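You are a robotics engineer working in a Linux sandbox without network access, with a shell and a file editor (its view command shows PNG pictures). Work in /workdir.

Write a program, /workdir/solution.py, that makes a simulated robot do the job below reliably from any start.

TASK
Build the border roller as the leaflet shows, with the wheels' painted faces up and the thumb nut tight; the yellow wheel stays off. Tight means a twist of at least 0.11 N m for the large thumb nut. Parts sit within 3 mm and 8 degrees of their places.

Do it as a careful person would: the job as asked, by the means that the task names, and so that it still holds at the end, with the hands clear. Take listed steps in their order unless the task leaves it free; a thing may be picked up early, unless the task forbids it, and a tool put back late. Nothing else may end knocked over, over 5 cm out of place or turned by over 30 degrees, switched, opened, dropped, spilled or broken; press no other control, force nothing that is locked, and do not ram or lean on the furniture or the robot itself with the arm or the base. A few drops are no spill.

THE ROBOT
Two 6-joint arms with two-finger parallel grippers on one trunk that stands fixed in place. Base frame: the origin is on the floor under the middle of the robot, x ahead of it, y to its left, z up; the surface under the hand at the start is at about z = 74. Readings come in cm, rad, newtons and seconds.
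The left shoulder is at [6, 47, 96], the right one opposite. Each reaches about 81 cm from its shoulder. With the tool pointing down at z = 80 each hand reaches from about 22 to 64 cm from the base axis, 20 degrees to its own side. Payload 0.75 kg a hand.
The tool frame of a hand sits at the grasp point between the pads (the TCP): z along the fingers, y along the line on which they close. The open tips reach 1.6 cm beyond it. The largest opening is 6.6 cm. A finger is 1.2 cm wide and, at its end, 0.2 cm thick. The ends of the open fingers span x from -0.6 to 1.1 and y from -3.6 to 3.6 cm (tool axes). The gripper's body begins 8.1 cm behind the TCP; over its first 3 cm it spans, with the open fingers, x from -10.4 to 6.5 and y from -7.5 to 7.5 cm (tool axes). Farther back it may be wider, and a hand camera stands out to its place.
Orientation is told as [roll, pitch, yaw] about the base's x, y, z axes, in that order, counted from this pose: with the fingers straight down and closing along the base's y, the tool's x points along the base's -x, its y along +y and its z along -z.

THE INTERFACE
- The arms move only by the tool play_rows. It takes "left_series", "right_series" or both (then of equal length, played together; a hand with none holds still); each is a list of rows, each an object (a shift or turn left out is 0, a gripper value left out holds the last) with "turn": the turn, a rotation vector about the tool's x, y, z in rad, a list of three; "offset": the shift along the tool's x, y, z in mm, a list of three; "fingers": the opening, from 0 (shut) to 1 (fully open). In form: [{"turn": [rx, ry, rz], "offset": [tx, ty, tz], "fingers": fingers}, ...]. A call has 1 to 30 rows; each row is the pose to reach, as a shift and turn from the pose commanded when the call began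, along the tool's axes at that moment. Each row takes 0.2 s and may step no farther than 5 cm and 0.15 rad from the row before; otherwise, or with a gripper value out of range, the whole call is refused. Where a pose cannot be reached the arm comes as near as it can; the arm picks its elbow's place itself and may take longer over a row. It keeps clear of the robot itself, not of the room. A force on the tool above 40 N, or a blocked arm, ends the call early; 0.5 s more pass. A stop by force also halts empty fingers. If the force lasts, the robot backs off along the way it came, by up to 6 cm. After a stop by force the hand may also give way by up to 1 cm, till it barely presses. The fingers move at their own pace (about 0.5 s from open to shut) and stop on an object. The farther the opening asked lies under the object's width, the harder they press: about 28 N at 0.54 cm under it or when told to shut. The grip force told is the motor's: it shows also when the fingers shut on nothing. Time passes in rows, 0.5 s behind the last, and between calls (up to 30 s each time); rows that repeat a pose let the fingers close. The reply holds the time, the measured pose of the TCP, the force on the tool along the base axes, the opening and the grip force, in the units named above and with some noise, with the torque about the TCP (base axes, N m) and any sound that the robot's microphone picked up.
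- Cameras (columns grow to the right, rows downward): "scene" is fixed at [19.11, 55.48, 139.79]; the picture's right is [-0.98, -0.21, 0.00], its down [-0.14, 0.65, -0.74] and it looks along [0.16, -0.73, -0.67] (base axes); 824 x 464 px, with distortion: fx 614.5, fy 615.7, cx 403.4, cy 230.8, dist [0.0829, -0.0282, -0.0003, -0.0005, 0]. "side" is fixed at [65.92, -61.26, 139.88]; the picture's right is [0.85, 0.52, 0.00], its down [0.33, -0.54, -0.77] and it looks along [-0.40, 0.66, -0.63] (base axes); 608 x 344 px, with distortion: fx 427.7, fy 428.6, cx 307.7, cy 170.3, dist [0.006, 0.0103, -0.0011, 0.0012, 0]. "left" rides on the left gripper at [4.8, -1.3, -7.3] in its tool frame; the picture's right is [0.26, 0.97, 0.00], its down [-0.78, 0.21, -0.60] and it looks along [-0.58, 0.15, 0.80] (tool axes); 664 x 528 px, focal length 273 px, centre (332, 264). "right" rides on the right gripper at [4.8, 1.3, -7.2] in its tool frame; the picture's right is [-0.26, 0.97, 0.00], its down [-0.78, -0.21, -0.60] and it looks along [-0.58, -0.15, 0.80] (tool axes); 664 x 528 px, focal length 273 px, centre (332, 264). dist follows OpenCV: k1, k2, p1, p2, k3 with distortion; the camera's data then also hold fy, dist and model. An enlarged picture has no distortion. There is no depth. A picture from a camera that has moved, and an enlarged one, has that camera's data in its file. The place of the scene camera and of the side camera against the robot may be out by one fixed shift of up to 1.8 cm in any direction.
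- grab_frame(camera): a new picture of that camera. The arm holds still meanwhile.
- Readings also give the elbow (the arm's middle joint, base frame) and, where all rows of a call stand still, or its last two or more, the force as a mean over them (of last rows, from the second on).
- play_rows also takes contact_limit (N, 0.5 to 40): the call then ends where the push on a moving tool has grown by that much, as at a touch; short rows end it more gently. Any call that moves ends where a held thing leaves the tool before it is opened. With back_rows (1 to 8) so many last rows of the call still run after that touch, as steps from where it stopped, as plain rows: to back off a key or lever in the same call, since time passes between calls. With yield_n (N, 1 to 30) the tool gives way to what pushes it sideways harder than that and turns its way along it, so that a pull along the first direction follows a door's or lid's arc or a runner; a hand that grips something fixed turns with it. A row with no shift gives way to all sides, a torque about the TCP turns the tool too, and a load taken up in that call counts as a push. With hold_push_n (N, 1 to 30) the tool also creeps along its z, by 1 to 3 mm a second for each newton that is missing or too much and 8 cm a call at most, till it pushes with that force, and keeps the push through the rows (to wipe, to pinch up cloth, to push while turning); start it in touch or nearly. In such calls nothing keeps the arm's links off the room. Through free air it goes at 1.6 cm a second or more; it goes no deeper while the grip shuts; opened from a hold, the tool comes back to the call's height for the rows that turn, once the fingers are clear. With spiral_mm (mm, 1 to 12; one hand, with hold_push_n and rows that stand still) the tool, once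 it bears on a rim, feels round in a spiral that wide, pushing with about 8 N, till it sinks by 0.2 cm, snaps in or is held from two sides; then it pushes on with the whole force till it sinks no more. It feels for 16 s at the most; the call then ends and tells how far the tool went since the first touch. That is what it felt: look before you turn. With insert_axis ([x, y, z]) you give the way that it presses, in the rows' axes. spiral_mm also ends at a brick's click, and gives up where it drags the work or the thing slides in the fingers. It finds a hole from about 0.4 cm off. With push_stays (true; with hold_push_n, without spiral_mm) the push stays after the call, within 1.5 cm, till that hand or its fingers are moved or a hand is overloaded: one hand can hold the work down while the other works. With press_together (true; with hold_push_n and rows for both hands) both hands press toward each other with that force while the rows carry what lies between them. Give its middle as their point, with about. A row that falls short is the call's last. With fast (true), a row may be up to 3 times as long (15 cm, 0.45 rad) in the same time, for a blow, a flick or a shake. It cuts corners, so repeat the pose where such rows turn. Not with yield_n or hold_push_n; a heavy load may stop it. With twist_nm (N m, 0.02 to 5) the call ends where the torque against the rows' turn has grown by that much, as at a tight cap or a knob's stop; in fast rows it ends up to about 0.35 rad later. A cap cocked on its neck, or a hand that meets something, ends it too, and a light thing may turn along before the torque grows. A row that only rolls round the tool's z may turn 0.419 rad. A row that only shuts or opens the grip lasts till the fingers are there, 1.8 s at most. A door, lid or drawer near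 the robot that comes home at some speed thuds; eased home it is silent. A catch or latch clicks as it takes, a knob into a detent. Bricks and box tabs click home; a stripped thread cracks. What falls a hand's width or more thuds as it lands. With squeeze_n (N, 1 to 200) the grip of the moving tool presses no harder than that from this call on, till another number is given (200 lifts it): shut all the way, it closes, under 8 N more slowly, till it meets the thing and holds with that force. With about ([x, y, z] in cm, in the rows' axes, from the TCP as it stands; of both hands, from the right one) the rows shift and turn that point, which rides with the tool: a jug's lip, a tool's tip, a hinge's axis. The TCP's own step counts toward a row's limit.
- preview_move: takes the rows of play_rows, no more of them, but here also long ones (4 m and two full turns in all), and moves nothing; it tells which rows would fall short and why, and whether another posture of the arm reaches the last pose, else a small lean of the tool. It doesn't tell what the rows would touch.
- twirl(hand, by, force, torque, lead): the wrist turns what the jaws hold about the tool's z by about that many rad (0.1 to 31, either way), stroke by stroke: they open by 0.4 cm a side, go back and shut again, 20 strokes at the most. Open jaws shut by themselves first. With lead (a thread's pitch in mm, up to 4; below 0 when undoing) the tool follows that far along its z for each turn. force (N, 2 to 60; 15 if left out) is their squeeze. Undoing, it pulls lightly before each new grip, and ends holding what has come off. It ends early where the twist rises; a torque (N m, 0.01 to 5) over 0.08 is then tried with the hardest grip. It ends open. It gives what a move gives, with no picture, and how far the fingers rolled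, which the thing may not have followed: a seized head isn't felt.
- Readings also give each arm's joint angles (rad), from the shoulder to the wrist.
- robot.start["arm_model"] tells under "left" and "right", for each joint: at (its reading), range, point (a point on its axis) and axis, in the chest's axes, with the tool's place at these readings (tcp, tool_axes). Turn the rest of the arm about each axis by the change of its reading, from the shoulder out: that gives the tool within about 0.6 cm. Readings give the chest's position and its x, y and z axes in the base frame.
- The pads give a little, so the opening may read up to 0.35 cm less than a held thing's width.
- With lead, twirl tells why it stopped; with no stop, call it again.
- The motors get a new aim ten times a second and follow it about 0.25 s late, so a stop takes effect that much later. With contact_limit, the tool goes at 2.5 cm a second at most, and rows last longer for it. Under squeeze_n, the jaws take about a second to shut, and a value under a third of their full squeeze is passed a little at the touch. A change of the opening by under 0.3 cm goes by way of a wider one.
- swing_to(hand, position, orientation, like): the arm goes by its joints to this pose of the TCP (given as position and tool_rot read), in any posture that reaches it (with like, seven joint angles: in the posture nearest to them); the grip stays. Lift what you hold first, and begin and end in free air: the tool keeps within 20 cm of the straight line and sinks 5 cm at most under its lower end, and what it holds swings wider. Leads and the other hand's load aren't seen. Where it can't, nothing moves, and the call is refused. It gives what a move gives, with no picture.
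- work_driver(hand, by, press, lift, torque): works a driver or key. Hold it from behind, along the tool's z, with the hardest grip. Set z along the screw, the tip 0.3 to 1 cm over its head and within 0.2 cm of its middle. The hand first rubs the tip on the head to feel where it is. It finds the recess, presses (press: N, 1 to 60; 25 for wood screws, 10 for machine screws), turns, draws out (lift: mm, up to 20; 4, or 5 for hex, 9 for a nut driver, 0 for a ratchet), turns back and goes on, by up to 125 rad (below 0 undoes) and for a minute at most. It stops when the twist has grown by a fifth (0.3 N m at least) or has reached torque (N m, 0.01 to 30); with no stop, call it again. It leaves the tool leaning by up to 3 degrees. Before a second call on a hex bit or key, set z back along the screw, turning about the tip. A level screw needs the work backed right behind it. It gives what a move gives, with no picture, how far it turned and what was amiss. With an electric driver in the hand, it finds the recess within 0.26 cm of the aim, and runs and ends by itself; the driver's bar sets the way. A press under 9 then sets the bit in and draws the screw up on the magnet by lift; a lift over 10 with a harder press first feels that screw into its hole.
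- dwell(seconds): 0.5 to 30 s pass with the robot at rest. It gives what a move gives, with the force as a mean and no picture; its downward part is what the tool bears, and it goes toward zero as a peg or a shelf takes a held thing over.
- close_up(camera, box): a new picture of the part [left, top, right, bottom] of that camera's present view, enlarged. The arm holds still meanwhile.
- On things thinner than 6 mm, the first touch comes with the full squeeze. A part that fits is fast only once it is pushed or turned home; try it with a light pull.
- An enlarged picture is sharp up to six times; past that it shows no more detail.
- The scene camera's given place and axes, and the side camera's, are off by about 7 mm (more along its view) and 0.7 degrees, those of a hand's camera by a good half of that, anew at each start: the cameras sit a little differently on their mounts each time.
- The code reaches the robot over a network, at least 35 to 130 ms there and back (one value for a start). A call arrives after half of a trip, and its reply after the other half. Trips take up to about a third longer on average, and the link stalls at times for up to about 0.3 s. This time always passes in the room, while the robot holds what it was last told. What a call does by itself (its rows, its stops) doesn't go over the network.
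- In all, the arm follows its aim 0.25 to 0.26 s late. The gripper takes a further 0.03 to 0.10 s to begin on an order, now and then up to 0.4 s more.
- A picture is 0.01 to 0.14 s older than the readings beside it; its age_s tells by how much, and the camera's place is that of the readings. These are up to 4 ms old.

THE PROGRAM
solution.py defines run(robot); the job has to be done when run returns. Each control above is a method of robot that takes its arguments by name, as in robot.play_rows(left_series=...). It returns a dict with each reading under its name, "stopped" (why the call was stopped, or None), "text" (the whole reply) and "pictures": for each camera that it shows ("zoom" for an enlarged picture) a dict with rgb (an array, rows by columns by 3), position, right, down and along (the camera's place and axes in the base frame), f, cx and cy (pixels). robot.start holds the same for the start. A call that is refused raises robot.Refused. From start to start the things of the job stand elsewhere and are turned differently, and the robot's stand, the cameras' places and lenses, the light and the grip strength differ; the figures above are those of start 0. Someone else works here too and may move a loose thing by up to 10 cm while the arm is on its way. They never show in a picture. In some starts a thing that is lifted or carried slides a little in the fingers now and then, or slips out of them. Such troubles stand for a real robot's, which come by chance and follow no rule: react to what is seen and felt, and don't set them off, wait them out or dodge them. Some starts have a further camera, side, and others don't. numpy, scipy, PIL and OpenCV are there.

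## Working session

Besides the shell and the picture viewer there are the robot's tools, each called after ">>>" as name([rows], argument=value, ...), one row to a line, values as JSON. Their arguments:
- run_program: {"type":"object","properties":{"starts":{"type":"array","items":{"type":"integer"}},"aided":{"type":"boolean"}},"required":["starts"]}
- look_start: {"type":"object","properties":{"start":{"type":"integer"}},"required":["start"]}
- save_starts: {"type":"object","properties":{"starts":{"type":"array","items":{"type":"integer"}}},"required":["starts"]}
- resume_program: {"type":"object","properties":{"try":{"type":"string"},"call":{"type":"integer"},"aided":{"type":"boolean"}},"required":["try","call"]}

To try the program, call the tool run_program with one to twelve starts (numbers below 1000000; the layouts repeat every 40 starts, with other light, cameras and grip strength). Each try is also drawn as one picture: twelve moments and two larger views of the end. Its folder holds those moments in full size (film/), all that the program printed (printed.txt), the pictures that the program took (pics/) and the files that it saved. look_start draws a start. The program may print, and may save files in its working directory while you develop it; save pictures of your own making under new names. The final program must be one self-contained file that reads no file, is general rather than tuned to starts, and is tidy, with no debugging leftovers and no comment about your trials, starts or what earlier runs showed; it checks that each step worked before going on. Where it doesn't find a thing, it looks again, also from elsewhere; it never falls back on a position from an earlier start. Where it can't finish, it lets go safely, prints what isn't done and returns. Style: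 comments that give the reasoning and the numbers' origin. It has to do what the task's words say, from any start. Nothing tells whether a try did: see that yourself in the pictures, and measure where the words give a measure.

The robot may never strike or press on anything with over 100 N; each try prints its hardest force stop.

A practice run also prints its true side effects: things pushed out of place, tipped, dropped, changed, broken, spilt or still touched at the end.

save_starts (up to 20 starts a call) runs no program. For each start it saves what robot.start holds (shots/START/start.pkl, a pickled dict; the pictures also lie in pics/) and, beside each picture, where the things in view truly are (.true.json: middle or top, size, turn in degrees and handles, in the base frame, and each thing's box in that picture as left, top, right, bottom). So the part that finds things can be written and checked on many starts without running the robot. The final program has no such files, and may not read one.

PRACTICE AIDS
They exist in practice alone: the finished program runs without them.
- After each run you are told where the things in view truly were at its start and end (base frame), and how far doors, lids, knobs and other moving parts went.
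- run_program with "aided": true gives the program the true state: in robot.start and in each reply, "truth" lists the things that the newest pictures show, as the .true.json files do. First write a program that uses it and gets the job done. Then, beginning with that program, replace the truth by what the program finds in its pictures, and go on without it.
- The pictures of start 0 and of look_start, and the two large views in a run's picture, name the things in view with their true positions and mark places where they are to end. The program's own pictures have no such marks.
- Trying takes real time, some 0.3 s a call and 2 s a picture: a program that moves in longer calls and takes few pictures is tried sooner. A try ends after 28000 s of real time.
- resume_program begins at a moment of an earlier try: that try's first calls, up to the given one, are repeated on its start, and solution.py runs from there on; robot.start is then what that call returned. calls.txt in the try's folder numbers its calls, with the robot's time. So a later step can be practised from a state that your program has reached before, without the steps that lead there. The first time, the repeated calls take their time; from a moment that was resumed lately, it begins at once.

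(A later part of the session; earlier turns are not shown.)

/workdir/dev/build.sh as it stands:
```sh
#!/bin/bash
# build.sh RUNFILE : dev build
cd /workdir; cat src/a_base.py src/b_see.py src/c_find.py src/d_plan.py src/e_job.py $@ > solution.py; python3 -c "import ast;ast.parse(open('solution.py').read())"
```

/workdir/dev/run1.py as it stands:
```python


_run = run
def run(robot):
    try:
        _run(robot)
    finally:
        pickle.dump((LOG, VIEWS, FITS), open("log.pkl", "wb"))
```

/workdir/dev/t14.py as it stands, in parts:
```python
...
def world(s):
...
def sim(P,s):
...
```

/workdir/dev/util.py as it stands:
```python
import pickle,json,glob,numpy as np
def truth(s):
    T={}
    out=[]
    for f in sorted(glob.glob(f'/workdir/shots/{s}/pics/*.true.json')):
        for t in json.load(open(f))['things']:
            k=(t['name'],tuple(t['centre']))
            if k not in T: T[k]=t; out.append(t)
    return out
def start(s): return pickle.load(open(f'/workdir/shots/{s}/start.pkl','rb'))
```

```bash
cd /workdir; cat src/e_job.py | head -270
```

```text
# ---------------------------------------------------------------- the job

# Survey poses of the left hand (x, y, height above the table, yaw, lean), mirrored for the
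# right. Together they see all that the arms reach, and they differ enough in every joint to
# tell the joint offsets apart.
SURVEY = [(32, 20, 30, 0.0, -0.35), (46, 22, 28, 0.0, -0.3), (42, 12, 21, 1.6, -0.15),
          (36, 3, 20, -0.3, 0.15), (28, 20, 20, -1.0, 0.0), (46, 12, 20, -2.0, -0.2),
          (44, 8, 19, -3.0, -0.35), (30, 22, 22, -2.8, -0.2)]
PARK = (27, 30, 32)
ATTEMPTS = 12

# The nut drops 0.45 cm over the tip before the thread begins, and runs down 0.6 cm more at
# 1 mm a turn. The wrist rolls 3.05 rad either way, so eight strokes do.
NUT_LEAD_IN = 0.45
NUT_SEATED = stack_height(len(ORDER)) + 0.1    # its top; it bears on the axle's shoulder
NUT_GRIP = FINGER_TIP - 0.9                    # the TCP over its top: the tips stay 0.5 cm off the wheel
STROKE = 2.6
# The twist read includes about 0.05 N m of the wrist's friction and as much of noise, so
# these readings leave a margin over the 0.11 N m asked. The fingers slip at about 0.35.
TWIST_AIM, TWIST_ENOUGH = 0.28, 0.22

Load = namedtuple("Load", "arm thing hold R")    # a thing in the hand, and how it was picked


def grip(arm, shape, **options):
    """Shuts the fingers, waiting again if they are late, and checks what they hold. The pads
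    give by up to 0.35 cm."""
    for _ in range(3):
        arm.jaws(0, **options)
        if arm.width < 2 * shape.radius + 0.1:
            break
    say("  grip", arm.width) #DEV
    if not -0.6 < arm.width - 2 * shape.radius < 0.3:
        raise Setback("the fingers did not close on the part")


class Job(Planner):
    def __init__(self, robot):
        super().__init__([Arm(robot, "left"), Arm(robot, "right")])
        self.robot = robot
        self.busy = list(self.arms)     # the arms that are not parked
        self.holder = None              # the arm that holds the handle
        self.load = None
        self.sightings = []
        self.surveys = 0
        self.tight = False

    # ---- getting about

    def rise(self, arm):
        lack = TABLE + TRAVEL_HEIGHT + FINGER_TIP - arm.p[2]
        if lack > 1:
            arm.move(arm.p + lack * UP)

    def park(self, arm):
        self.rise(arm)
        p = at((PARK[0], arm.sign * PARK[1]), PARK[2])
        arm.travel(p, attitude(arm.outward(p)))
        self.busy.remove(arm)

    def go_over(self, arm, p, R, opening=None):
        """Brings the hand over p at the travel height, or to p if that is higher."""
        other = self.other_arm(arm)
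        if other in self.busy and other is not self.holder:
            self.park(other)
        if arm not in self.busy:
            self.busy.append(arm)
        self.rise(arm)
        arm.travel(at(p, max(p[2] - TABLE, TRAVEL_HEIGHT + FINGER_TIP)), R, opening)

    @contextmanager
    def trying(self, arm, p, R):
        """Notes the pose of a step that goes wrong, so that another is preferred next time."""
        try:
            yield
        except Setback:
            self.room.failed.append((arm, p, R))
            raise

    # ---- looking

    def survey(self):
        """Looks the table over with both hands, calibrates them and finds the things. The
        poses shift from one survey to the next."""
        views, shift = [], self.surveys % 3
        self.surveys += 1
        for arm in self.arms:
            for x, y, height, yaw, lean in SURVEY:
                p = at((x - 2 * shift, arm.sign * (y + 3 * shift)), height + 2 * shift)
                self.go_over(arm, p, attitude(arm.sign * (yaw + 0.2 * shift), lean), OPENING)
                views.append(arm.look())
            if arm.clear is None:
                learn_camera(arm, views[-len(SURVEY):])
        pickle.dump((self.robot.start, [(v.arm.side, v.q, dict(rgb=v.raw, f=v.f, cx=v.middle[0], cy=v.middle[1])) for v in views]), open(f"survey{self.surveys}.pkl", "wb")) #DEV
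        loose = [kind for kind in PAINTS if kind not in ORDER[:self.built]]
        seen = []
        for find in (lambda: find_wheels(views, loose), lambda: find_small_parts(views, plan_view(views))):
            new = find()
            self.sightings = calibrate(self.arms, self.sightings + new)
            seen += [s for s in new if any(s is kept for kept in self.sightings)]
            for view in views:
                view.update()
        plan = plan_view(views)
        handle = find_handle(views, plan)
        for view in views:
            view.raw = view.rgb = None    # later calibrations need only their poses
        if handle is None:
            raise Setback("the handle is not to be seen")
        self.handle = handle
        self.parts = [part for part in dict.fromkeys(s.thing for s in seen)
                      if flat_distance(part.p, handle.p) > HEAD.radius]
        self.room = self.room or Room(plan, self.others())
        say("survey", [(t.kind, t.p[:2].round(1).tolist()) for t in self.others()], np.degrees(self.handle.way).round(), find_handle.score, round(calibrate.rms, 2), [round(float(v), 1) for v in list(vars(self.room).values())[1:]]) #DEV
        for a in self.arms: say("  errors", a.errors[:6] * 57.3, a.errors[6:9] * 10, a.errors[9:] * 57.3) #DEV

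    def missing(self):
        """The parts still to go on that were not found on the table."""
        return list((Counter(ORDER[self.built:]) - Counter(part.kind for part in self.parts)).elements())

    def take_stock(self):
        """Surveys, twice if a part does not show. One that is missing may have got onto the axle."""
        for _ in range(2):
            self.survey()
            if self.surveys > 1 and self.built < len(ORDER) and ORDER[self.built] in self.missing():
                costs = np.array([self.look_costs(arm, self.handle.p) for arm in self.arms])
                side, yaw = cheapest(costs)
                if costs.min() < IMPOSSIBLE and self.next_is_on(self.arms[side], ATTITUDES[0, yaw]):
                    self.built += 1
            if not self.missing():
                break

    def find_part(self, arm, part, reach):
        """Looks whether the part is still within `reach` of its place, and notes where."""
        view = arm.look(part.p, part.shape.radius + reach + 0.5)
        centre, _, match = view.fit(part.shape, part.p, reach)
        say("  find", part.kind, 10 * (centre - part.p)[:2], round(match, 2), view.kind_at(part.shape, centre)) #DEV
        if match < 0.4 or view.kind_at(part.shape, centre) != part.kind:
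            raise Setback(f"the {part.kind} part is not where it was")
        part.p = centre

    def find_work(self, view, reach):
        """Finds the handle by the widest face that shows from above: the last wheel's, or
        else the handle's head."""
        count = self.built // 2 * 2
        expected = at(self.handle.p, stack_height(count))
        centre, _, match = view.fit(STACKED_WHEEL if count else HEAD, expected, reach)
        say("  work", 10 * (centre - expected)[:2], round(match, 2)) #DEV
        if match < 0.42:
            raise Setback("the handle is not where it was")
        self.handle.p = at(centre, AXLE.height)

    def look_down(self, arm, R):
        """A view straight down the axle, with the tool upright at the yaw of R."""
        R = attitude(yaw_of(R))
        p = self.handle.p - R @ view_offset(arm)
        self.go_over(arm, p + UP, R)
        arm.move(p, R)
        return arm.look(self.handle.p, 3.0)

    def find_tip(self, arm, R):
        """The axle's tip is small, so the work under it is found first."""
        view = self.look_down(arm, R)
        with self.trying(arm, arm.p, arm.R):
            self.find_work(view, 1.5)
            tip, _, match = view.fit(AXLE, self.handle.p, 0.3)
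            say("  tip", 10 * (tip - self.handle.p)[:2], round(match, 2)) #DEV
            if match < 0.3:
                raise Setback("the axle's tip is not to be seen")
        self.handle.p = tip

    def next_is_on(self, arm, R):
        """Whether the next part sits round the axle at its height, a wheel with its paint up.
        From above, the height shows only in the size, to about 0.3 cm."""
        kind = ORDER[self.built]
        expected = at(self.handle.p, NUT_SEATED + 0.4 if kind == "nut" else stack_height(self.built + 1))
        view = self.look_down(arm, R)
        centre, _, match = view.fit(STACKED[kind], expected, 0.8, 0.6)
        say("  on?", kind, 10 * (centre - expected), round(match, 2), view.kind_at(SHAPES[kind], centre)) #DEV
        return match > 0.4 and view.kind_at(SHAPES[kind], centre) == kind

    def find_in_hand(self, arm, shape, expected):
        """The middle of the held part's top face and its axis, in the tool's frame."""
        centre, axis = arm.p + arm.R @ expected[0], arm.R @ expected[1]
        view = arm.look(centre, shape.radius + 0.9)
        centre, axis, match = view.fit(shape, centre, 0.7, 0.6, 0.3, axis)
        found = arm.R.T @ (centre - arm.p), arm.R.T @ axis
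        say("  in hand", 10 * (found[0] - expected[0]), 57.3 * (found[1] - expected[1]), round(match, 2), "at", found[0], "w", arm.width) #DEV
        if match < 0.5:
            raise Setback("the part does not sit well in the fingers")
        self.load = self.load._replace(hold=found)
        return found

    def find_way(self, arm):
        """Looks across the handle's far end, 2.8 cm wide, for its heading."""
        step = np.radians(0.5)
        turns = step * np.arange(-40, 41)
        points = at(self.handle.p, 1.2) + np.linspace(12, 16, 9)[:, None, None] * heading(self.handle.way + turns)
        brown = np.median(hue_distance(arm.look().sample(points), BROWN), axis=0) < 0.2
        say("  way", "".join(".#"[int(b)] for b in brown), np.degrees(turns[brown].mean())) #DEV
        if not 2 < step * brown.sum() * HOLD_AT < 4:
            raise Setback("the handle's far end is not where it was")
        self.handle.way += turns[brown].mean()

    def find_nut(self, arm, height, reach):
        """The middle of the nut's top, on the axle. The work gives a little in the hand that
        holds it, so its place is noted anew."""
        expected = at(self.handle.p, height)
        top, _, match = arm.look(expected, NUT.radius + reach + 0.4).fit(NUT, expected, reach, 0.6)
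        say("  nut", 10 * (top - at(self.handle.p, NUT_SEATED)), round(match, 2)) #DEV
        if match < 0.5:
            raise Setback("the nut is not on the axle")
        self.handle.p = at(top, AXLE.height)
        return top

    # ---- handling

    def close_on(self, arm, shape, p, R):
        """Comes down to p in ever shorter steps, each of which corrects the last, and grips."""
        for height in (1.8, 0.7, 0.0):
            arm.move(p + height * UP, R)
        say("  closing", 10 * (arm.p - p)) #DEV
        grip(arm, shape)

    def approach(self, arm, thing, R):
        """Comes down over the thing with open fingers, finding it from afar and from near."""
        offset = grip_offset(thing.shape, R)
        # A camera that leans by over 12 degrees would look past what is straight below it,
        # so the hand draws back by this much for each cm of height.
        back = min(0, R[2, 0] + 0.2) * heading(yaw_of(R))
        self.go_over(arm, thing.p + offset + TRAVEL_HEIGHT * back, R, jaw_opening(thing.shape))
        if thing is self.handle:
            self.find_work(arm.look(at(thing.p, stack_height(self.built)), 5.0), 2.0)
            arm.move(thing.p + offset + 5.5 * UP + AXLE.height * back, R)
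            self.find_work(arm.look(at(thing.p, stack_height(self.built)), 3.5), 0.8)
        else:
            self.find_part(arm, thing, 2.0)
            if back.any():
                self.go_over(arm, thing.p + offset, R)
            arm.move(thing.p + offset + 3.5 * UP, R)
            self.find_part(arm, thing, 0.8)

    def pick(self, arm, thing, R):
        """Grips the thing. Returns its hold: its top's middle and its axis in the tool's frame."""
        say("PICK", thing.kind, thing.p[:2], arm.side, np.degrees(yaw_of(R)).round(), np.degrees(np.arcsin(-R[2, 0])).round()) #DEV
        offset = grip_offset(thing.shape, R)
        with self.trying(arm, thing.p + offset, R):
            self.approach(arm, thing, R)
            # The robot keeps off its platform by its own readings, which are some millimetres
            # out. Right next to it, the 1.2 cm wide fingers may have to grip off the middle.
            for shy in (0, 0.15, 0.3, 0.45):
                p = thing.p + offset + (shy, 0, 0)
                if arm.reaches(p - (0.1, 0, 0), R):
                    break
                say("  shy", shy) #DEV
            else:
                raise Setback(f"the fingers cannot get at the {thing.kind} part")
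            self.close_on(arm, thing.shape, p, R)
        self.load = Load(arm, thing, (arm.R.T @ (thing.p - arm.p), arm.R.T @ UP), R)
        return self.load.hold

    def upright(self, hold, R):
        """The tool axes nearest to R with which the held part stands upright."""
        return rot(np.cross(R @ hold[1], UP)) @ R

    def bring(self, arm, hold, top, R, **options):
        """Moves the held thing's top to that point. Returns how far it is off."""
        arm.move(top - R @ hold[0], R, **options)
        return arm.p + arm.R @ hold[0] - top
```

```bash
cd /workdir; cat src/e_job.py | tail -n +271; cat dev/off.py
```

```text
    def let_go(self, arm):
        self.load = None
        arm.jaws(arm.width + 1.8)
        self.rise(arm)

    def set_down(self, spot, R):
        """Sets the load down. The handle travels just high enough to clear the parts."""
        arm, thing, hold, _ = self.load
        top = at(spot, thing.shape.height)
        if thing is self.handle:
            self.bring(arm, hold, at(arm.p + arm.R @ hold[0], AXLE.height + 3), arm.R, pace=1.0)
            self.bring(arm, hold, top + 3 * UP, R, pace=1.5)
        else:
            self.go_over(arm, top - R @ hold[0], R)
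        R = self.upright(hold, R)
        for height in (2.0, 0.8, -0.1):
            miss = self.bring(arm, hold, top + height * UP, R, learn=height > 0)
        say("  set down", 10 * miss) #DEV
        thing.p = at(top + miss, thing.shape.height)
        self.let_go(arm)

    def shift(self, carry):
        """Takes the handle or a part to another spot on the table."""
        say("SHIFT to", carry.spot[:2], np.degrees(wrap(yaw_of(carry.put_R) - yaw_of(carry.pick_R))).round(), "cost", round(carry.cost)) #DEV
        self.pick(carry.arm, carry.thing, carry.pick_R)
        self.set_down(carry.spot, carry.put_R)
        carry.thing.way += yaw_of(carry.put_R) - yaw_of(carry.pick_R)

    def enter(self, R):
        """Brings the load's hole over the axle's tip and lowers it. Returns the tool's axes
        if it went on, and None if it came to rest on the tip."""
        arm, part, hold, _ = self.load
        self.find_tip(arm, R)
        entry = self.handle.p + part.shape.height * UP
        self.bring(arm, hold, entry + 2.2 * UP, self.upright(hold, R))
        hold = self.find_in_hand(arm, part.shape, hold)
        R = self.upright(hold, R)
        for height in (1.3, 0.8, 0.4):
            miss = self.bring(arm, hold, entry + height * UP, R)
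        say("  aimed", 10 * miss) #DEV
        for depth in (0.0, 0.3, 0.6) if part.kind == "nut" else (0.5, 1.0):
            miss = self.bring(arm, hold, entry - depth * UP, R, pace=0.5, learn=False)
            say("    depth", depth, 10 * miss, arm.reply[arm.side + "_ft_force"]) #DEV
        # A part that rests on the tip holds the hand up, or else gives way in the fingers.
        hold = self.find_in_hand(arm, part.shape, hold)
        sunk = entry[2] - (arm.p + arm.R @ hold[0])[2]
        say("    sunk", round(10 * sunk, 1)) #DEV
        return R if sunk > (NUT_LEAD_IN if part.kind == "nut" else depth) / 2 else None

    def thread(self, carry):
        """Puts a part on the axle: a ring down to the stack, the nut down to the thread."""
        say("THREAD cost", round(carry.cost), np.degrees(yaw_of(carry.put_R)).round()) #DEV
        arm, part = carry.arm, carry.thing
        hold = self.pick(arm, part, carry.pick_R)
        self.rise(arm)
        self.find_in_hand(arm, part.shape, hold)
        for _ in range(3):
            R = self.enter(carry.put_R)
            if R is not None:
                break
        else:
            raise Setback(f"the {part.kind} part does not go over the axle")
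        hold, self.load = self.load.hold, None      # the axle holds it now
        if part.kind != "nut":
            seat = at(self.handle.p, stack_height(self.built + 1) + 0.2)
            for depth, pace in ((1.8, 0.5), (2.6, 0.5), (AXLE.height, 1.5)):
                top = np.maximum(self.handle.p + (part.shape.height - depth) * UP, seat)
                miss = self.bring(arm, hold, top, R, pace=pace, learn=False)
                say("    down", 10 * miss) #DEV
                if miss[2] > 0.7 or top[2] == seat[2]:
                    break
        self.let_go(arm)
        self.parts.remove(part)
        if not self.next_is_on(arm, R):
            raise Setback(f"the {part.kind} part is not on the axle")
        self.built += 1

    def hold_handle(self, arm):
        """Grips the handle's far end, so that the work cannot turn along with the nut."""
        handle = self.handle
        lean = self.hold_costs(arm, handle.p, handle.way).argmin()
        say("HOLD", arm.side, np.degrees(HOLD_LEANS[lean])) #DEV
        p, R = (values[lean] for values in hold_poses(handle.p, handle.way))
        self.go_over(arm, p, R, OPENING)
        self.find_way(arm)
        p, R = (values[lean] for values in hold_poses(handle.p, handle.way))
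        arm.move(p + 4 * UP, R)
        self.close_on(arm, GRIP, p, R)
        arm.relax()
        self.holder = arm

    def reach_nut(self, arm):
        """Comes down from free air until the open fingers stand round the nut."""
        R = attitude(arm.outward(self.handle.p) + STROKE)
        self.go_over(arm, self.handle.p, R, jaw_opening(NUT))
        arm.anchor()
        top = self.find_nut(arm, NUT_SEATED + 0.3, 1.2)
        for height in (2.5, 1.0, 0.3):
            arm.move(top + (NUT_GRIP + height) * UP, R)
        return top

    def grip_nut(self, arm, top, squeeze):
        """Rolls the open fingers back and grips the nut afresh. Returns where its top is."""
        arm.relax()
        arm.roll_to(-STROKE, 0.4)
        top = self.find_nut(arm, top[2] - TABLE, 0.6)
        p = top + NUT_GRIP * UP
        for _ in range(4):
            if np.linalg.norm(arm.p - p) > 0.17:
                arm.move(p, attitude(yaw_of(arm.R)))
                say("   moved", 10 * (arm.p - p)) #DEV
        arm.relax()
        grip(arm, NUT, squeeze_n=squeeze)
        return top

    def run_down(self, arm):
        """Turns the nut stroke by stroke until the twist rises. The grip is light, but firm
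        enough for twice the twist that ends the stroke."""
        top = self.reach_nut(arm)
        for _ in range(12):
            last, top = top, self.grip_nut(arm, top, 20)
            if top[2] > last[2] - 0.03 and top[2] - TABLE > NUT_SEATED + 0.3:
                # The thread has not taken yet: bear on it with a few newtons.
                arm.move(arm.p - 0.15 * UP, learn=False)
            free = arm.roll_to(STROKE, 0.3, twist_nm=0.1)
            if arm.width < NUT.radius:
                raise Setback("the fingers slipped off the nut")
            arm.jaws(jaw_opening(NUT))
            if not free:
                return
        raise Setback("the nut does not run down")

    def tighten(self, arm):
        """Turns the nut in small steps with the hardest grip. Returns the greatest twist
        that is read twice running."""
        top = self.grip_nut(arm, self.reach_nut(arm), 200)
        twists = [0.0, 0.0]
        if top[2] - TABLE < NUT_SEATED + 0.4:
            for step in range(1, 25):
                if not arm.roll_to(-STROKE + 0.03 * step, 0.1):
                    break
                twists.append(arm.twist)
                if (min(twists[-2:]) > TWIST_AIM or max(twists) > TWIST_AIM + 0.1
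                        or sum(twist > TWIST_ENOUGH for twist in twists) > 5):
                    break
        arm.jaws(jaw_opening(NUT))
        say("  TWIST", max(map(min, twists, twists[1:])), twists) #DEV
        return max(map(min, twists, twists[1:]))

    def screw(self):
        """One hand holds the handle while the other runs the nut down and tightens it."""
        costs = self.screw_costs(self.handle.p, self.handle.way)
        if costs.min() >= IMPOSSIBLE:
            raise Trouble("the handle lies where it cannot be held while the nut is turned")
        arm = self.arms[costs.argmin()]
        say("SCREW", arm.side, costs) #DEV
        self.hold_handle(self.other_arm(arm))
        for _ in range(4):
            self.run_down(arm)
            self.tight = self.tighten(arm) > TWIST_ENOUGH
            if self.tight:
                return
        raise Setback("the nut does not come tight")

    def free_hands(self):
        """Puts a load back where it was picked, lets go of all else, and gets the hands into free air."""
        if self.load and self.load.arm.width > 0.3:
            self.set_down(self.load.thing.p, self.load.R)
        self.load = None
        for arm in sorted(self.busy, key=lambda arm: arm is self.holder):
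            arm.jaws(arm.width + 1.8, squeeze_n=200)
            self.rise(arm)
            arm.anchor()
            if self.holder:
                self.park(arm)
        self.holder = None

    def build(self):
        """From wherever the work stands to its end."""
        self.take_stock()
        if stack_height(self.built) < AXLE_GRIP:
            for _ in range(3):
                carry = self.handle_carry()
                if carry is None:
                    break
                self.shift(carry)
        relays = 0
        while self.built < len(ORDER):
            if not any(part.kind == ORDER[self.built] for part in self.parts):
                raise Setback(f"the {ORDER[self.built]} part is not to be seen")
            carry = self.next_carry()
            if carry.cost >= IMPOSSIBLE or relays > 2:
                raise Trouble(f"the {carry.thing.kind} part cannot be brought to the axle")
            if carry.spot is None:
                self.thread(carry)
                relays = 0
            else:
                self.shift(carry)
                relays += 1
        self.screw()


def run(robot):
    job = Job(robot)
    for _ in range(ATTEMPTS):
        try:
            job.free_hands()
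            job.build()
            break
        except (Setback, robot.Refused) as setback:
            print(f"Looking again: {setback}.")
            say("SETBACK", setback) #DEV
        except Trouble as trouble:
            print(f"Giving up: {trouble}.")
            say("TROUBLE", trouble) #DEV
            break
    for _ in range(3):
        try:
            job.free_hands()
            for arm in list(job.busy):
                job.park(arm)
            break
        except (Setback, Trouble, robot.Refused) as setback:
            print(f"While clearing the hands: {setback}.")
    if job.tight:
        print("The roller is built and its nut is tight.")
    else:
        print("Not done:", ", ".join([f"putting on the {kind} part" for kind in ORDER[job.built:]] + ["tightening the nut"]) + ".")
"""offline harness: load the sources and a recorded survey"""
import sys,pickle,glob,numpy as np
sys.path.insert(0,'/workdir/dev')
from PIL import Image
from util import truth,start
np.set_printoptions(precision=2,suppress=True,linewidth=200)
def load_src(g,names):
    for n in names: exec(compile(open(f'/workdir/src/{n}.py').read(),n,'exec'),g)
class Fake:
    def __init__(s,st): s.start=st
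def survey(g,s,run='009'):
    st,out=pickle.load(open(f'/workdir/runs/{run}_start{s}/survey.pkl','rb'))
    arms={h:g['Arm'](Fake(st),h) for h in('left','right')}
    views=[]
    for h,q,p in out:
        arms[h].q=q;views.append(g['View'](p,arms[h]))
    for a in arms.values(): g['learn_camera'](a,[v for v in views if v.arm is a])
    for v in views: v.update()
    return arms,views
STARTS=[3,4,9,13,18,22,27,31,33,35,36,37]
def parts(s):
    T=truth(s%40);P={}
    for t in T:
        n=t['name'];k={'black spacer':'spacer','blue wave wheel':'blue','green tree wheel':'green','red hill wheel':'red','yellow road wheel':'yellow','large thumb nut':'nut','roller handle':'handle'}.get(n)
        if k: P.setdefault(k,[]).append(t)
    return P
def save(ims,cols,path='/workdir/dev/m.png'):
    ims=[np.clip(i,0,255).astype('u1') for i in ims]
    ims=[np.dstack([i]*3) if i.ndim==2 else i for i in ims]
    h=max(i.shape[0] for i in ims);w=max(i.shape[1] for i in ims)
    ims=[np.pad(i,((0,h-i.shape[0]),(0,w-i.shape[1]),(0,0))) for i in ims]
    while len(ims)%cols: ims.append(ims[0]*0)
    Image.fromarray(np.vstack([np.hstack(ims[i:i+cols]) for i in range(0,len(ims),cols)])).save(path)
def resurvey(g,run,n=1,quiet=True):
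    """replays survey n of a run folder up to the plan view"""
    g['say']=(lambda *a:None) if quiet else print
    st,out=pickle.load(open(f'/workdir/runs/{run}/survey{n}.pkl','rb'))
    arms={h:g['Arm'](Fake(st),h) for h in('left','right')}
    import re
    L=[l for l in open(f'/workdir/runs/{run}/dev.txt') if 'errors' in l][2*n-2:2*n]
    for a,l in zip(arms.values(),L):
        v=np.array(re.findall(r'-?\d+\.\d*',l.split('errors')[1]),float);a.errors=np.r_[v[:6]/57.3,v[6:9]/10,v[9:]/57.3]
    views=[]
    for h,q,p in out:
        arms[h].q=q;views.append(g['View'](p,arms[h]))
    for a in arms.values(): g['learn_camera'](a,[v for v in views if v.arm is a])
    for v in views: v.update()
    return arms,views
```

```bash
cd /workdir/dev; cat > t14m.py <<'E'
from t14 import *
import resource
for s in map(int,sys.argv[1:]):
    sim(world(s),s); print('maxrss MB',resource.getrusage(resource.RUSAGE_SELF).ru_maxrss//1024)
E
python3 t14m.py 38 36 33 5 21; free -m; nproc
```

```text
38 n=8 h=[41. 18.] -90 stay(56) sp:l0(10) bl:l15(6) sp>r0(13) sp:l0(0) gr>r-10(15) gr:l0(0) sp>r0(13) sp:l0(0) re:l15(6) nu:l0(0) 16s
maxrss MB 189
36 n=8 h=[36.  5.] -126 MOVE(1141>69) l-90/0 to [26.  2.] -81 stay(55) sp:r0(1) bl:l15(5) sp:r15(14) gr:r0(1) sp:l20(16) re:l0(1) nu>r40(39) nu:r0(0) 16s
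maxrss MB 210
33 n=8 h=[43.  9.] -91 stay(68) sp:l25(14) bl:l10(2) sp>r15(21) sp:l-10(4) gr>r20(27) gr:l15(7) sp>r35(35) sp:l-10(4) re:l-10(5) nu:l10(2) 34s
maxrss MB 210
5 n=8 h=[44. 20.] 78 MOVE(1595>69) l-45/0 to [22.  4.] 78 stay(55) sp:l10(4) bl:l0(1) sp:r0(2) gr:r-10(3) sp>r35(31) sp:l0(0) re:l-10(4) nu:l10(10) 6s
maxrss MB 210
21 n=8 h=[46.  4.] -170 MOVE(1139>66) l-15/15 to [34.  0.] 70 MOVE(39>38) l-45/0 to [30.  0.] 40 stay(25) sp:r0(0) bl:l0(0) sp:r0(2) gr:l25(17) sp:r-10(13) re:l0(0) nu:l0(0) 10s
maxrss MB 210
               total        used        free      shared  buff/cache   available
Mem:            3984         373        3380          13         456        3611
Swap:              0           0           0
2
```

```bash
cd /workdir; dev/build.sh dev/run1.py; df -h /workdir | tail -1; du -sh runs
```

```text
/dev/vda        252G  5.0G   77G   7% /
3.3G	runs
```

>>> run_program(starts=[5,38,9,30,21,1,2,3])

```text
start 5: the program ran to its end; ended at 666 s after 473 calls; force stops 0; side effects: none; picture: runs/021_start5/film.png
truly, at the start (base frame, cm): roller handle middle [45.4, 28.1, 79.1], turned 78.0 degrees; black spacer middle [32.6, -2.9, 74.4], turned -81.0 degrees; blue wave wheel middle [36.6, 23.9, 74.8], turned 73.0 degrees; black spacer middle [44.4, 13.8, 74.4], turned -39.0 degrees; green tree wheel middle [32.7, -15.0, 74.8], turned 56.0 degrees; black spacer middle [19.9, -3.7, 74.4], turned 137.0 degrees; red hill wheel middle [29.9, 12.7, 74.8], turned 133.0 degrees; large thumb nut middle [29.0, 3.3, 74.7], turned -81.0 degrees; yellow road wheel middle [45.7, -2.0, 74.8], turned -129.0 degrees; green globe segment middle [38.8, -25.3, 79.9], turned -90.0 degrees; red globe segment middle [30.6,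 -25.3, 79.9], turned -90.0 degrees; model hut middle [38.8, 52.8, 75.3], turned 180.0 degrees; purple globe segment middle [47.0, -25.3, 79.9], turned -90.0 degrees; blue globe segment middle [22.4, -25.3, 79.9], turned -90.0 degrees; drying board middle [34.7, -25.0, 74.9], turned -90.0 degrees; leaflet middle [65.1, 4.5, 87.3], turned -91.0 degrees
truly, at the end (base frame, cm): roller handle middle [23.6, 11.5, 79.1], turned 82.0 degrees; black spacer middle [22.6, 3.6, 78.6], turned -48.0 degrees; blue wave wheel middle [22.6, 3.6, 77.4], turned -71.0 degrees; black spacer middle [22.6, 3.7, 76.2], turned -166.0 degrees; green tree wheel middle [22.6, 3.6, 79.8], turned -48.0 degrees; black spacer middle [22.6, 3.6, 81.0], turned 105.0 degrees; red hill wheel middle [22.6, 3.6, 82.2], turned 82.0 degrees; large thumb nut middle [22.6, 3.6, 83.8], turned -10.0 degrees; red globe segment middle [30.6, -25.3, 79.9], turned -90.0 degrees; blue globe segment middle [22.4, -25.3, 79.9], turned -90.0 degrees; green globe segment middle [38.8, -25.3, 79.9], turned -90.0 degrees; globe pillar middle [38.2, -35.5, 84.0], turned -180.0 degrees; south cap middle [24.7, -38.0, 79.3], turned -90.0 degrees; drying board middle [34.7, -25.0, 74.9], turned -90.0 degrees; purple globe segment middle [47.0, -25.3, 79.9], turned -90.0 degrees; weighted globe foot middle [34.7, -50.0, 75.7], turned -90.0 degrees
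Looking again: the part does not sit well in the fingers.
The roller is built and its nut is tight.

start 38: the program ran to its end; ended at 601 s after 429 calls; force stops 0; side effects: none; picture: runs/021_start38/film.png
truly, at the start (base frame, cm): roller handle middle [41.2, 10.0, 79.1], turned -90.0 degrees; black spacer middle [33.7, -13.3, 74.4], turned 64.0 degrees; blue wave wheel middle [37.3, -5.2, 74.8], turned 124.0 degrees; black spacer middle [29.2, -18.5, 74.4], turned 64.0 degrees; green tree wheel middle [41.2, -20.0, 74.8], turned 125.0 degrees; black spacer middle [47.0, 7.3, 74.4], turned -162.0 degrees; red hill wheel middle [32.6, 15.6, 74.8], turned 162.0 degrees; large thumb nut middle [29.3, 3.9, 74.7], turned 65.0 degrees; red globe segment middle [35.6, -30.3, 79.9], turned -90.0 degrees; green globe segment middle [43.8, -30.3, 79.9], turned -90.0 degrees; blue globe segment middle [27.4, -30.3, 79.9], turned -90.0 degrees; purple globe segment middle [52.0, -30.3, 79.9], turned -90.0 degrees; drying board middle [39.7, -30.0, 74.9], turned -90.0 degrees; yellow road wheel middle [50.7, -7.0, 74.8], turned -129.0 degrees; globe pillar middle [43.2, -40.5, 84.0], turned 180.0 degrees; south cap middle [29.7, -43.0, 79.3], turned -90.0 degrees
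truly, at the end (base frame, cm): roller handle middle [25.7, -5.1, 79.1], turned -77.0 degrees; black spacer middle [23.8, 2.7, 76.2], turned -168.0 degrees; blue wave wheel middle [23.8, 2.7, 77.4], turned -113.0 degrees; black spacer middle [23.8, 2.7, 78.6], turned -10.0 degrees; green tree wheel middle [23.9, 2.7, 79.8], turned 35.0 degrees; black spacer middle [23.9, 2.7, 81.0], turned 169.0 degrees; red hill wheel middle [23.9, 2.7, 82.2], turned 130.0 degrees; large thumb nut middle [23.9, 2.7, 83.8], turned 131.0 degrees; blue globe segment middle [27.4, -30.3, 79.9], turned -90.0 degrees; red globe segment middle [35.6, -30.3, 79.9], turned -90.0 degrees; green globe segment middle [43.8, -30.3, 79.9], turned -90.0 degrees; south cap middle [29.7, -43.0, 79.3], turned -90.0 degrees; drying board middle [39.7, -30.0, 74.9], turned -90.0 degrees; globe pillar middle [43.2, -40.5, 84.0], turned 180.0 degrees; purple globe segment middle [52.0, -30.3, 79.9], turned -90.0 degrees; weighted globe foot middle [39.7, -55.0, 75.7], turned -90.0 degrees
Looking again: the spacer part is not where it was.
The roller is built and its nut is tight.

start 9: the program ran to its end; ended at 825 s after 523 calls; force stops 0; side effects: none; picture: runs/021_start9/film.png
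truly, at the start (base frame, cm): roller handle middle [49.2, 12.1, 79.1], turned 178.0 degrees; black spacer middle [35.4, 14.7, 74.4], turned 26.0 degrees; blue wave wheel middle [45.5, 20.2, 74.8], turned 68.0 degrees; black spacer middle [36.2, 35.5, 74.4], turned 174.0 degrees; green tree wheel middle [53.6, -11.2, 74.8], turned 166.0 degrees; black spacer middle [61.8, 19.6, 74.4], turned 36.0 degrees; red hill wheel middle [59.6, 27.5, 74.8], turned -44.0 degrees; large thumb nut middle [34.9, 21.9, 74.7], turned -29.0 degrees; blue globe segment middle [37.4, -20.3, 79.9], turned -90.0 degrees; red globe segment middle [45.6, -20.3, 79.9], turned -90.0 degrees; green globe segment middle [53.8, -20.3, 79.9], turned -90.0 degrees; drying board middle [49.7, -20.0, 74.9], turned -90.0 degrees; south cap middle [39.7, -33.0, 79.3], turned -90.0 degrees; purple globe segment middle [62.0, -20.3, 79.9], turned -90.0 degrees; globe pillar middle [53.2, -30.5, 84.0], turned -180.0 degrees; yellow road wheel middle [60.7, 3.0, 74.8], turned -129.0 degrees
truly, at the end (base frame, cm): roller handle middle [37.6, 6.5, 79.1], turned 63.0 degrees; black spacer middle [34.0, -0.5, 78.6], turned 109.0 degrees; blue wave wheel middle [34.0, -0.6, 77.4], turned 160.0 degrees; black spacer middle [34.0, -0.6, 76.2], turned -137.0 degrees; green tree wheel middle [33.9, -0.5, 79.8], turned -16.0 degrees; black spacer middle [34.0, -0.6, 81.0], turned 99.0 degrees; red hill wheel middle [33.9, -0.5, 82.2], turned 1.0 degrees; large thumb nut middle [34.0, -0.6, 83.8], turned 53.0 degrees; blue globe segment middle [37.4, -20.3, 79.9], turned -90.0 degrees; south cap middle [39.7, -33.0, 79.3], turned -90.0 degrees; red globe segment middle [45.6, -20.3, 79.9], turned -90.0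 degrees; globe pillar middle [53.2, -30.5, 84.0], turned -180.0 degrees; green globe segment middle [53.8, -20.3, 79.9], turned -90.0 degrees; drying board middle [49.7, -20.0, 74.9], turned -90.0 degrees; weighted globe foot middle [49.7, -45.0, 75.7], turned -90.0 degrees
Looking again: the right arm was stopped: stopped in row 7 (right hand): the held thing left the tool; the commanded pose is now the measured one.
Looking again: the left arm was stopped: stopped in row 7 (left hand): the held thing left the tool; the commanded pose is now the measured one.
Looking again: the left arm was stopped: stopped in row 7 (left hand): the held thing left the tool; the commanded pose is now the measured one.
The roller is built and its nut is tight.

start 30: the program ran to its end; ended at 2276 s after 1074 calls; force stops 0; side effects: none; picture: runs/021_start30/film.png
truly, at the start (base frame, cm): roller handle middle [40.9, 5.8, 79.1], turned 167.0 degrees; black spacer middle [42.3, -1.5, 74.4], turned 142.0 degrees; blue wave wheel middle [47.2, 16.8, 74.8], turned -43.0 degrees; black spacer middle [34.5, -1.7, 74.4], turned -2.0 degrees; green tree wheel middle [34.8, -15.1, 74.8], turned -129.0 degrees; black spacer middle [23.7, -23.1, 74.4], turned 83.0 degrees; red hill wheel middle [25.3, 13.4, 74.8], turned -68.0 degrees; large thumb nut middle [26.7, 3.7, 74.7], turned -33.0 degrees; red globe segment middle [35.6, -30.3, 79.9], turned -90.0 degrees; yellow road wheel middle [50.7, -7.0, 74.8], turned -129.0 degrees; blue globe segment middle [27.4, -30.3, 79.9], turned -90.0 degrees; green globe segment middle [43.8, -30.3, 79.9], turned -90.0 degrees; drying board middle [39.7, -30.0, 74.9], turned -90.0 degrees; purple globe segment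 middle [52.0, -30.3, 79.9], turned -90.0 degrees; globe pillar middle [43.2, -40.5, 84.0], turned -180.0 degrees; south cap middle [29.7, -43.0, 79.3], turned -90.0 degrees
truly, at the end (base frame, cm): roller handle middle [33.8, 4.4, 79.1], turned 48.0 degrees; black spacer middle [28.5, -1.5, 76.2], turned 174.0 degrees; blue wave wheel middle [28.5, -1.6, 77.4], turned -13.0 degrees; black spacer middle [36.5, -2.4, 74.9], turned 58.0 degrees; green tree wheel middle [28.5, -1.5, 79.8], turned -128.0 degrees; black spacer middle [28.5, -1.5, 78.6], turned 114.0 degrees; red hill wheel middle [25.3, 13.4, 74.8], turned -68.0 degrees; large thumb nut middle [26.7, 3.7, 74.7], turned -33.0 degrees; blue globe segment middle [27.4, -30.3, 79.9], turned -90.0 degrees; red globe segment middle [35.6, -30.3, 79.9], turned -90.0 degrees; green globe segment middle [43.8, -30.3, 79.9], turned -90.0 degrees; south cap middle [29.7, -43.0, 79.3], turned -90.0 degrees; drying board middle [39.7, -30.0, 74.9], turned -90.0 degrees; globe pillar middle [43.2, -40.5, 84.0], turned -180.0 degrees; purple globe segment middle [52.0, -30.3, 79.9], turned -90.0 degrees; model hut middle [43.8, 47.8, 75.3], turned 180.0 degrees
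Looking again: the right arm was stopped: stopped in row 7 (right hand): the held thing left the tool; the commanded pose is now the measured one.
Looking again: the part does not sit well in the fingers.
Looking again: the spacer part is not where it was.
Looking again: the spacer part is not to be seen.
Looking again: the spacer part is not to be seen.
Looking again: the spacer part is not to be seen.
Looking again: the spacer part is not to be seen.
Looking again: the spacer part is not to be seen.
Looking again: the spacer part is not to be seen.
Looking again: the spacer part is not to be seen.
Looking again: the spacer part is not to be seen.
Looking again: the spacer part is not to be seen.
Not done: putting on the spacer part, putting on the red part, putting on the nut part, tightening the nut.

start 21: the program ran to its end; ended at 551 s after 404 calls; force stops 0; side effects: none; picture: runs/021_start21/film.png
truly, at the start (base frame, cm): roller handle middle [38.0, 2.3, 79.1], turned -170.0 degrees; black spacer middle [50.7, -16.9, 74.4], turned -17.0 degrees; blue wave wheel middle [53.9, 24.6, 74.8], turned 102.0 degrees; black spacer middle [41.6, -5.2, 74.4], turned -47.0 degrees; green tree wheel middle [57.7, 7.5, 74.8], turned 172.0 degrees; black spacer middle [40.7, -9.3, 74.4], turned 89.0 degrees; red hill wheel middle [32.8, 13.4, 74.8], turned -6.0 degrees; large thumb nut middle [40.4, 19.0, 74.7], turned -129.0 degrees; blue globe segment middle [32.4, -25.3, 79.9], turned -90.0 degrees; red globe segment middle [40.6, -25.3, 79.9], turned -90.0 degrees; yellow road wheel middle [55.7, -2.0, 74.8], turned -129.0 degrees; green globe segment middle [48.8, -25.3, 79.9], turned -90.0 degrees; drying board middle [44.7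, -25.0, 74.9], turned -90.0 degrees; purple globe segment middle [57.0, -25.3, 79.9], turned -90.0 degrees; globe pillar middle [48.2, -35.5, 84.0], turned 180.0 degrees; south cap middle [34.7, -38.0, 79.3], turned -90.0 degrees
truly, at the end (base frame, cm): roller handle middle [34.5, 5.4, 79.1], turned 43.0 degrees; blue wave wheel middle [28.7, -0.1, 77.4], turned 132.0 degrees; black spacer middle [28.7, -0.1, 78.6], turned -108.0 degrees; green tree wheel middle [28.7, 0.0, 79.8], turned -161.0 degrees; black spacer middle [28.7, -0.1, 76.2], turned 45.0 degrees; red hill wheel middle [28.7, 0.0, 82.2], turned 22.0 degrees; large thumb nut middle [28.7, 0.0, 83.8], turned -84.0 degrees; blue globe segment middle [32.4, -25.3, 79.9], turned -90.0 degrees; red globe segment middle [40.6, -25.3, 79.9], turned -90.0 degrees; south cap middle [34.7, -38.0, 79.3], turned -90.0 degrees; green globe segment middle [48.8, -25.3, 79.9], turned -90.0 degrees; globe pillar middle [48.2, -35.5, 84.0], turned 180.0 degrees; drying board middle [44.7, -25.0, 74.9], turned -90.0 degrees; purple globe segment middle [57.0, -25.3, 79.9], turned -90.0 degrees; weighted globe foot middle [44.7, -50.0, 75.7], turned -90.0 degrees
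The roller is built and its nut is tight.

start 1: the program ran to its end; ended at 604 s after 324 calls; force stops 0; side effects: none; picture: runs/021_start1/film.png
truly, at the start (base frame, cm): roller handle middle [29.1, -2.5, 79.1], turned -168.0 degrees; black spacer middle [36.4, 22.5, 74.4], turned -176.0 degrees; blue wave wheel middle [26.6, 11.6, 74.8], turned -114.0 degrees; black spacer middle [41.6, 22.5, 74.4], turned -121.0 degrees; green tree wheel middle [43.0, -19.4, 74.8], turned 126.0 degrees; black spacer middle [45.1, 0.9, 74.4], turned 92.0 degrees; red hill wheel middle [43.3, 12.2, 74.8], turned -27.0 degrees; large thumb nut middle [19.6, -10.5, 74.7], turned -16.0 degrees; red globe segment middle [30.6, -30.3, 79.9], turned -90.0 degrees; green globe segment middle [38.8, -30.3, 79.9], turned -90.0 degrees; blue globe segment middle [22.4, -30.3, 79.9], turned -90.0 degrees; purple globe segment middle [47.0, -30.3, 79.9], turned -90.0 degrees; yellow road wheel middle [45.7, -7.0, 74.8], turned -129.0 degrees; drying board middle [34.7, -30.0, 74.9], turned -90.0 degrees; globe pillar middle [38.2, -40.5, 84.0], turned 180.0 degrees; south cap middle [24.7, -43.0, 79.3], turned -90.0 degrees
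truly, at the end (base frame, cm): roller handle middle [27.3, -6.1, 79.1], turned -79.0 degrees; black spacer middle [25.8, 1.7, 76.2], turned -130.0 degrees; blue wave wheel middle [25.8, 1.7, 77.4], turned -142.0 degrees; black spacer middle [52.3, -7.0, 74.4], turned 163.0 degrees; green tree wheel middle [43.0, -19.4, 74.8], turned 126.0 degrees; black spacer middle [56.7, -0.6, 74.4], turned 174.0 degrees; red hill wheel middle [43.3, 12.2, 74.8], turned -27.0 degrees; large thumb nut middle [19.6, -10.5, 74.7], turned -16.0 degrees; red globe segment middle [30.6, -30.3, 79.9], turned -90.0 degrees; blue globe segment middle [22.4, -30.3, 79.9], turned -90.0 degrees; green globe segment middle [38.8, -30.3, 79.9], turned -90.0 degrees; globe pillar middle [38.2, -40.5, 84.0], turned 180.0 degrees; drying board middle [34.7, -30.0, 74.9], turned -90.0 degrees; south cap middle [24.7, -43.0, 79.3], turned -90.0 degrees; purple globe segment middle [47.0, -30.3, 79.9], turned -90.0 degrees; model hut middle [38.8, 47.8, 75.3], turned 180.0 degrees
Looking again: the left arm was stopped: stopped in row 7 (left hand): the held thing left the tool; the commanded pose is now the measured one.
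Looking again: the fingers did not close on the part.
Looking again: the part does not sit well in the fingers.
Looking again: the fingers did not close on the part.
Giving up: the spacer part cannot be brought to the axle.
Not done: putting on the spacer part, putting on the green part, putting on the spacer part, putting on the red part, putting on the nut part, tightening the nut.

start 2: the program ran to its end; ended at 581 s after 424 calls; force stops 0; side effects: none; picture: runs/021_start2/film.png
truly, at the start (base frame, cm): roller handle middle [28.5, 0.5, 79.1], turned 133.0 degrees; black spacer middle [33.5, 14.6, 74.4], turned 141.0 degrees; blue wave wheel middle [45.4, 8.2, 74.8], turned -165.0 degrees; black spacer middle [26.7, 22.1, 74.4], turned 37.0 degrees; green tree wheel middle [40.1, -15.4, 74.8], turned -72.0 degrees; black spacer middle [44.7, -9.0, 74.4], turned -21.0 degrees; red hill wheel middle [43.4, 16.8, 74.8], turned -177.0 degrees; large thumb nut middle [32.1, 23.7, 74.7], turned 57.0 degrees; red globe segment middle [30.6, -25.3, 79.9], turned -90.0 degrees; green globe segment middle [38.8, -25.3, 79.9], turned -90.0 degrees; blue globe segment middle [22.4, -25.3, 79.9], turned -90.0 degrees; purple globe segment middle [47.0, -25.3, 79.9], turned -90.0 degrees; drying board middle [34.7, -25.0, 74.9], turned -90.0 degrees; yellow road wheel middle [45.7, -2.0, 74.8], turned -129.0 degrees; globe pillar middle [38.2, -35.5, 84.0], turned 180.0 degrees; leaflet middle [63.5, 2.7, 87.3], turned -90.0 degrees
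truly, at the end (base frame, cm): roller handle middle [26.5, 7.8, 79.1], turned 88.0 degrees; black spacer middle [26.2, -0.1, 76.2], turned -174.0 degrees; blue wave wheel middle [26.2, -0.1, 77.4], turned -165.0 degrees; black spacer middle [26.2, -0.1, 81.0], turned 5.0 degrees; green tree wheel middle [26.2, -0.1, 79.8], turned -133.0 degrees; black spacer middle [26.2, -0.1, 78.6], turned 68.0 degrees; red hill wheel middle [26.2, -0.1, 82.2], turned -163.0 degrees; large thumb nut middle [26.2, -0.1, 83.8], turned 72.0 degrees; red globe segment middle [30.6, -25.3, 79.9], turned -90.0 degrees; blue globe segment middle [22.4, -25.3, 79.9], turned -90.0 degrees; green globe segment middle [38.8, -25.3, 79.9], turned -90.0 degrees; globe pillar middle [38.2, -35.5, 84.0], turned 180.0 degrees; south cap middle [24.7, -38.0, 79.3], turned -90.0 degrees; drying board middle [34.7, -25.0, 74.9], turned -90.0 degrees; purple globe segment middle [47.0, -25.3, 79.9], turned -90.0 degrees; weighted globe foot middle [34.7, -50.0, 75.7], turned -90.0 degrees
Looking again: the handle's far end is not where it was.
The roller is built and its nut is tight.

start 3: the program ran to its end; ended at 538 s after 381 calls; force stops 0; side effects: none; picture: runs/021_start3/film.png
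truly, at the start (base frame, cm): roller handle middle [43.5, 19.3, 79.1], turned -175.0 degrees; black spacer middle [27.2, -18.1, 74.4], turned 67.0 degrees; blue wave wheel middle [47.7, 31.4, 74.8], turned 147.0 degrees; black spacer middle [49.4, 12.4, 74.4], turned 4.0 degrees; green tree wheel middle [26.3, -3.1, 74.8], turned -132.0 degrees; black spacer middle [24.3, -13.9, 74.4], turned -179.0 degrees; red hill wheel middle [27.0, 16.9, 74.8], turned 138.0 degrees; large thumb nut middle [48.4, 5.2, 74.7], turned -89.0 degrees; yellow road wheel middle [45.7, -2.0, 74.8], turned -129.0 degrees; red globe segment middle [30.6, -25.3, 79.9], turned -90.0 degrees; blue globe segment middle [22.4, -25.3, 79.9], turned -90.0 degrees; green globe segment middle [38.8, -25.3, 79.9], turned -90.0 degrees; drying board middle [34.7, -25.0, 74.9], turned -90.0 degrees; purple globe segment middle [47.0, -25.3, 79.9], turned -90.0 degrees; model hut middle [38.8, 52.8, 75.3], turned 180.0 degrees; leaflet middle [68.7, 5.7, 87.3], turned -85.0 degrees
truly, at the end (base frame, cm): roller handle middle [32.4, 9.0, 79.1], turned 63.0 degrees; black spacer middle [28.9, 1.9, 81.0], turned -55.0 degrees; blue wave wheel middle [28.9, 1.9, 77.4], turned 145.0 degrees; black spacer middle [28.9, 1.9, 76.2], turned -41.0 degrees; green tree wheel middle [28.8, 1.9, 79.8], turned 136.0 degrees; black spacer middle [28.8, 1.9, 78.6], turned 149.0 degrees; red hill wheel middle [28.9, 1.8, 82.2], turned 91.0 degrees; large thumb nut middle [28.8, 1.9, 83.8], turned -90.0 degrees; red globe segment middle [30.6, -25.3, 79.9], turned -90.0 degrees; blue globe segment middle [22.4, -25.3, 79.9], turned -90.0 degrees; green globe segment middle [38.8, -25.3, 79.9], turned -90.0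 degrees; globe pillar middle [38.2, -35.5, 84.0], turned 180.0 degrees; south cap middle [24.7, -38.0, 79.3], turned -90.0 degrees; drying board middle [34.7, -25.0, 74.9], turned -90.0 degrees; purple globe segment middle [47.0, -25.3, 79.9], turned -90.0 degrees; weighted globe foot middle [34.7, -50.0, 75.7], turned -90.0 degrees
The roller is built and its nut is tight.
```

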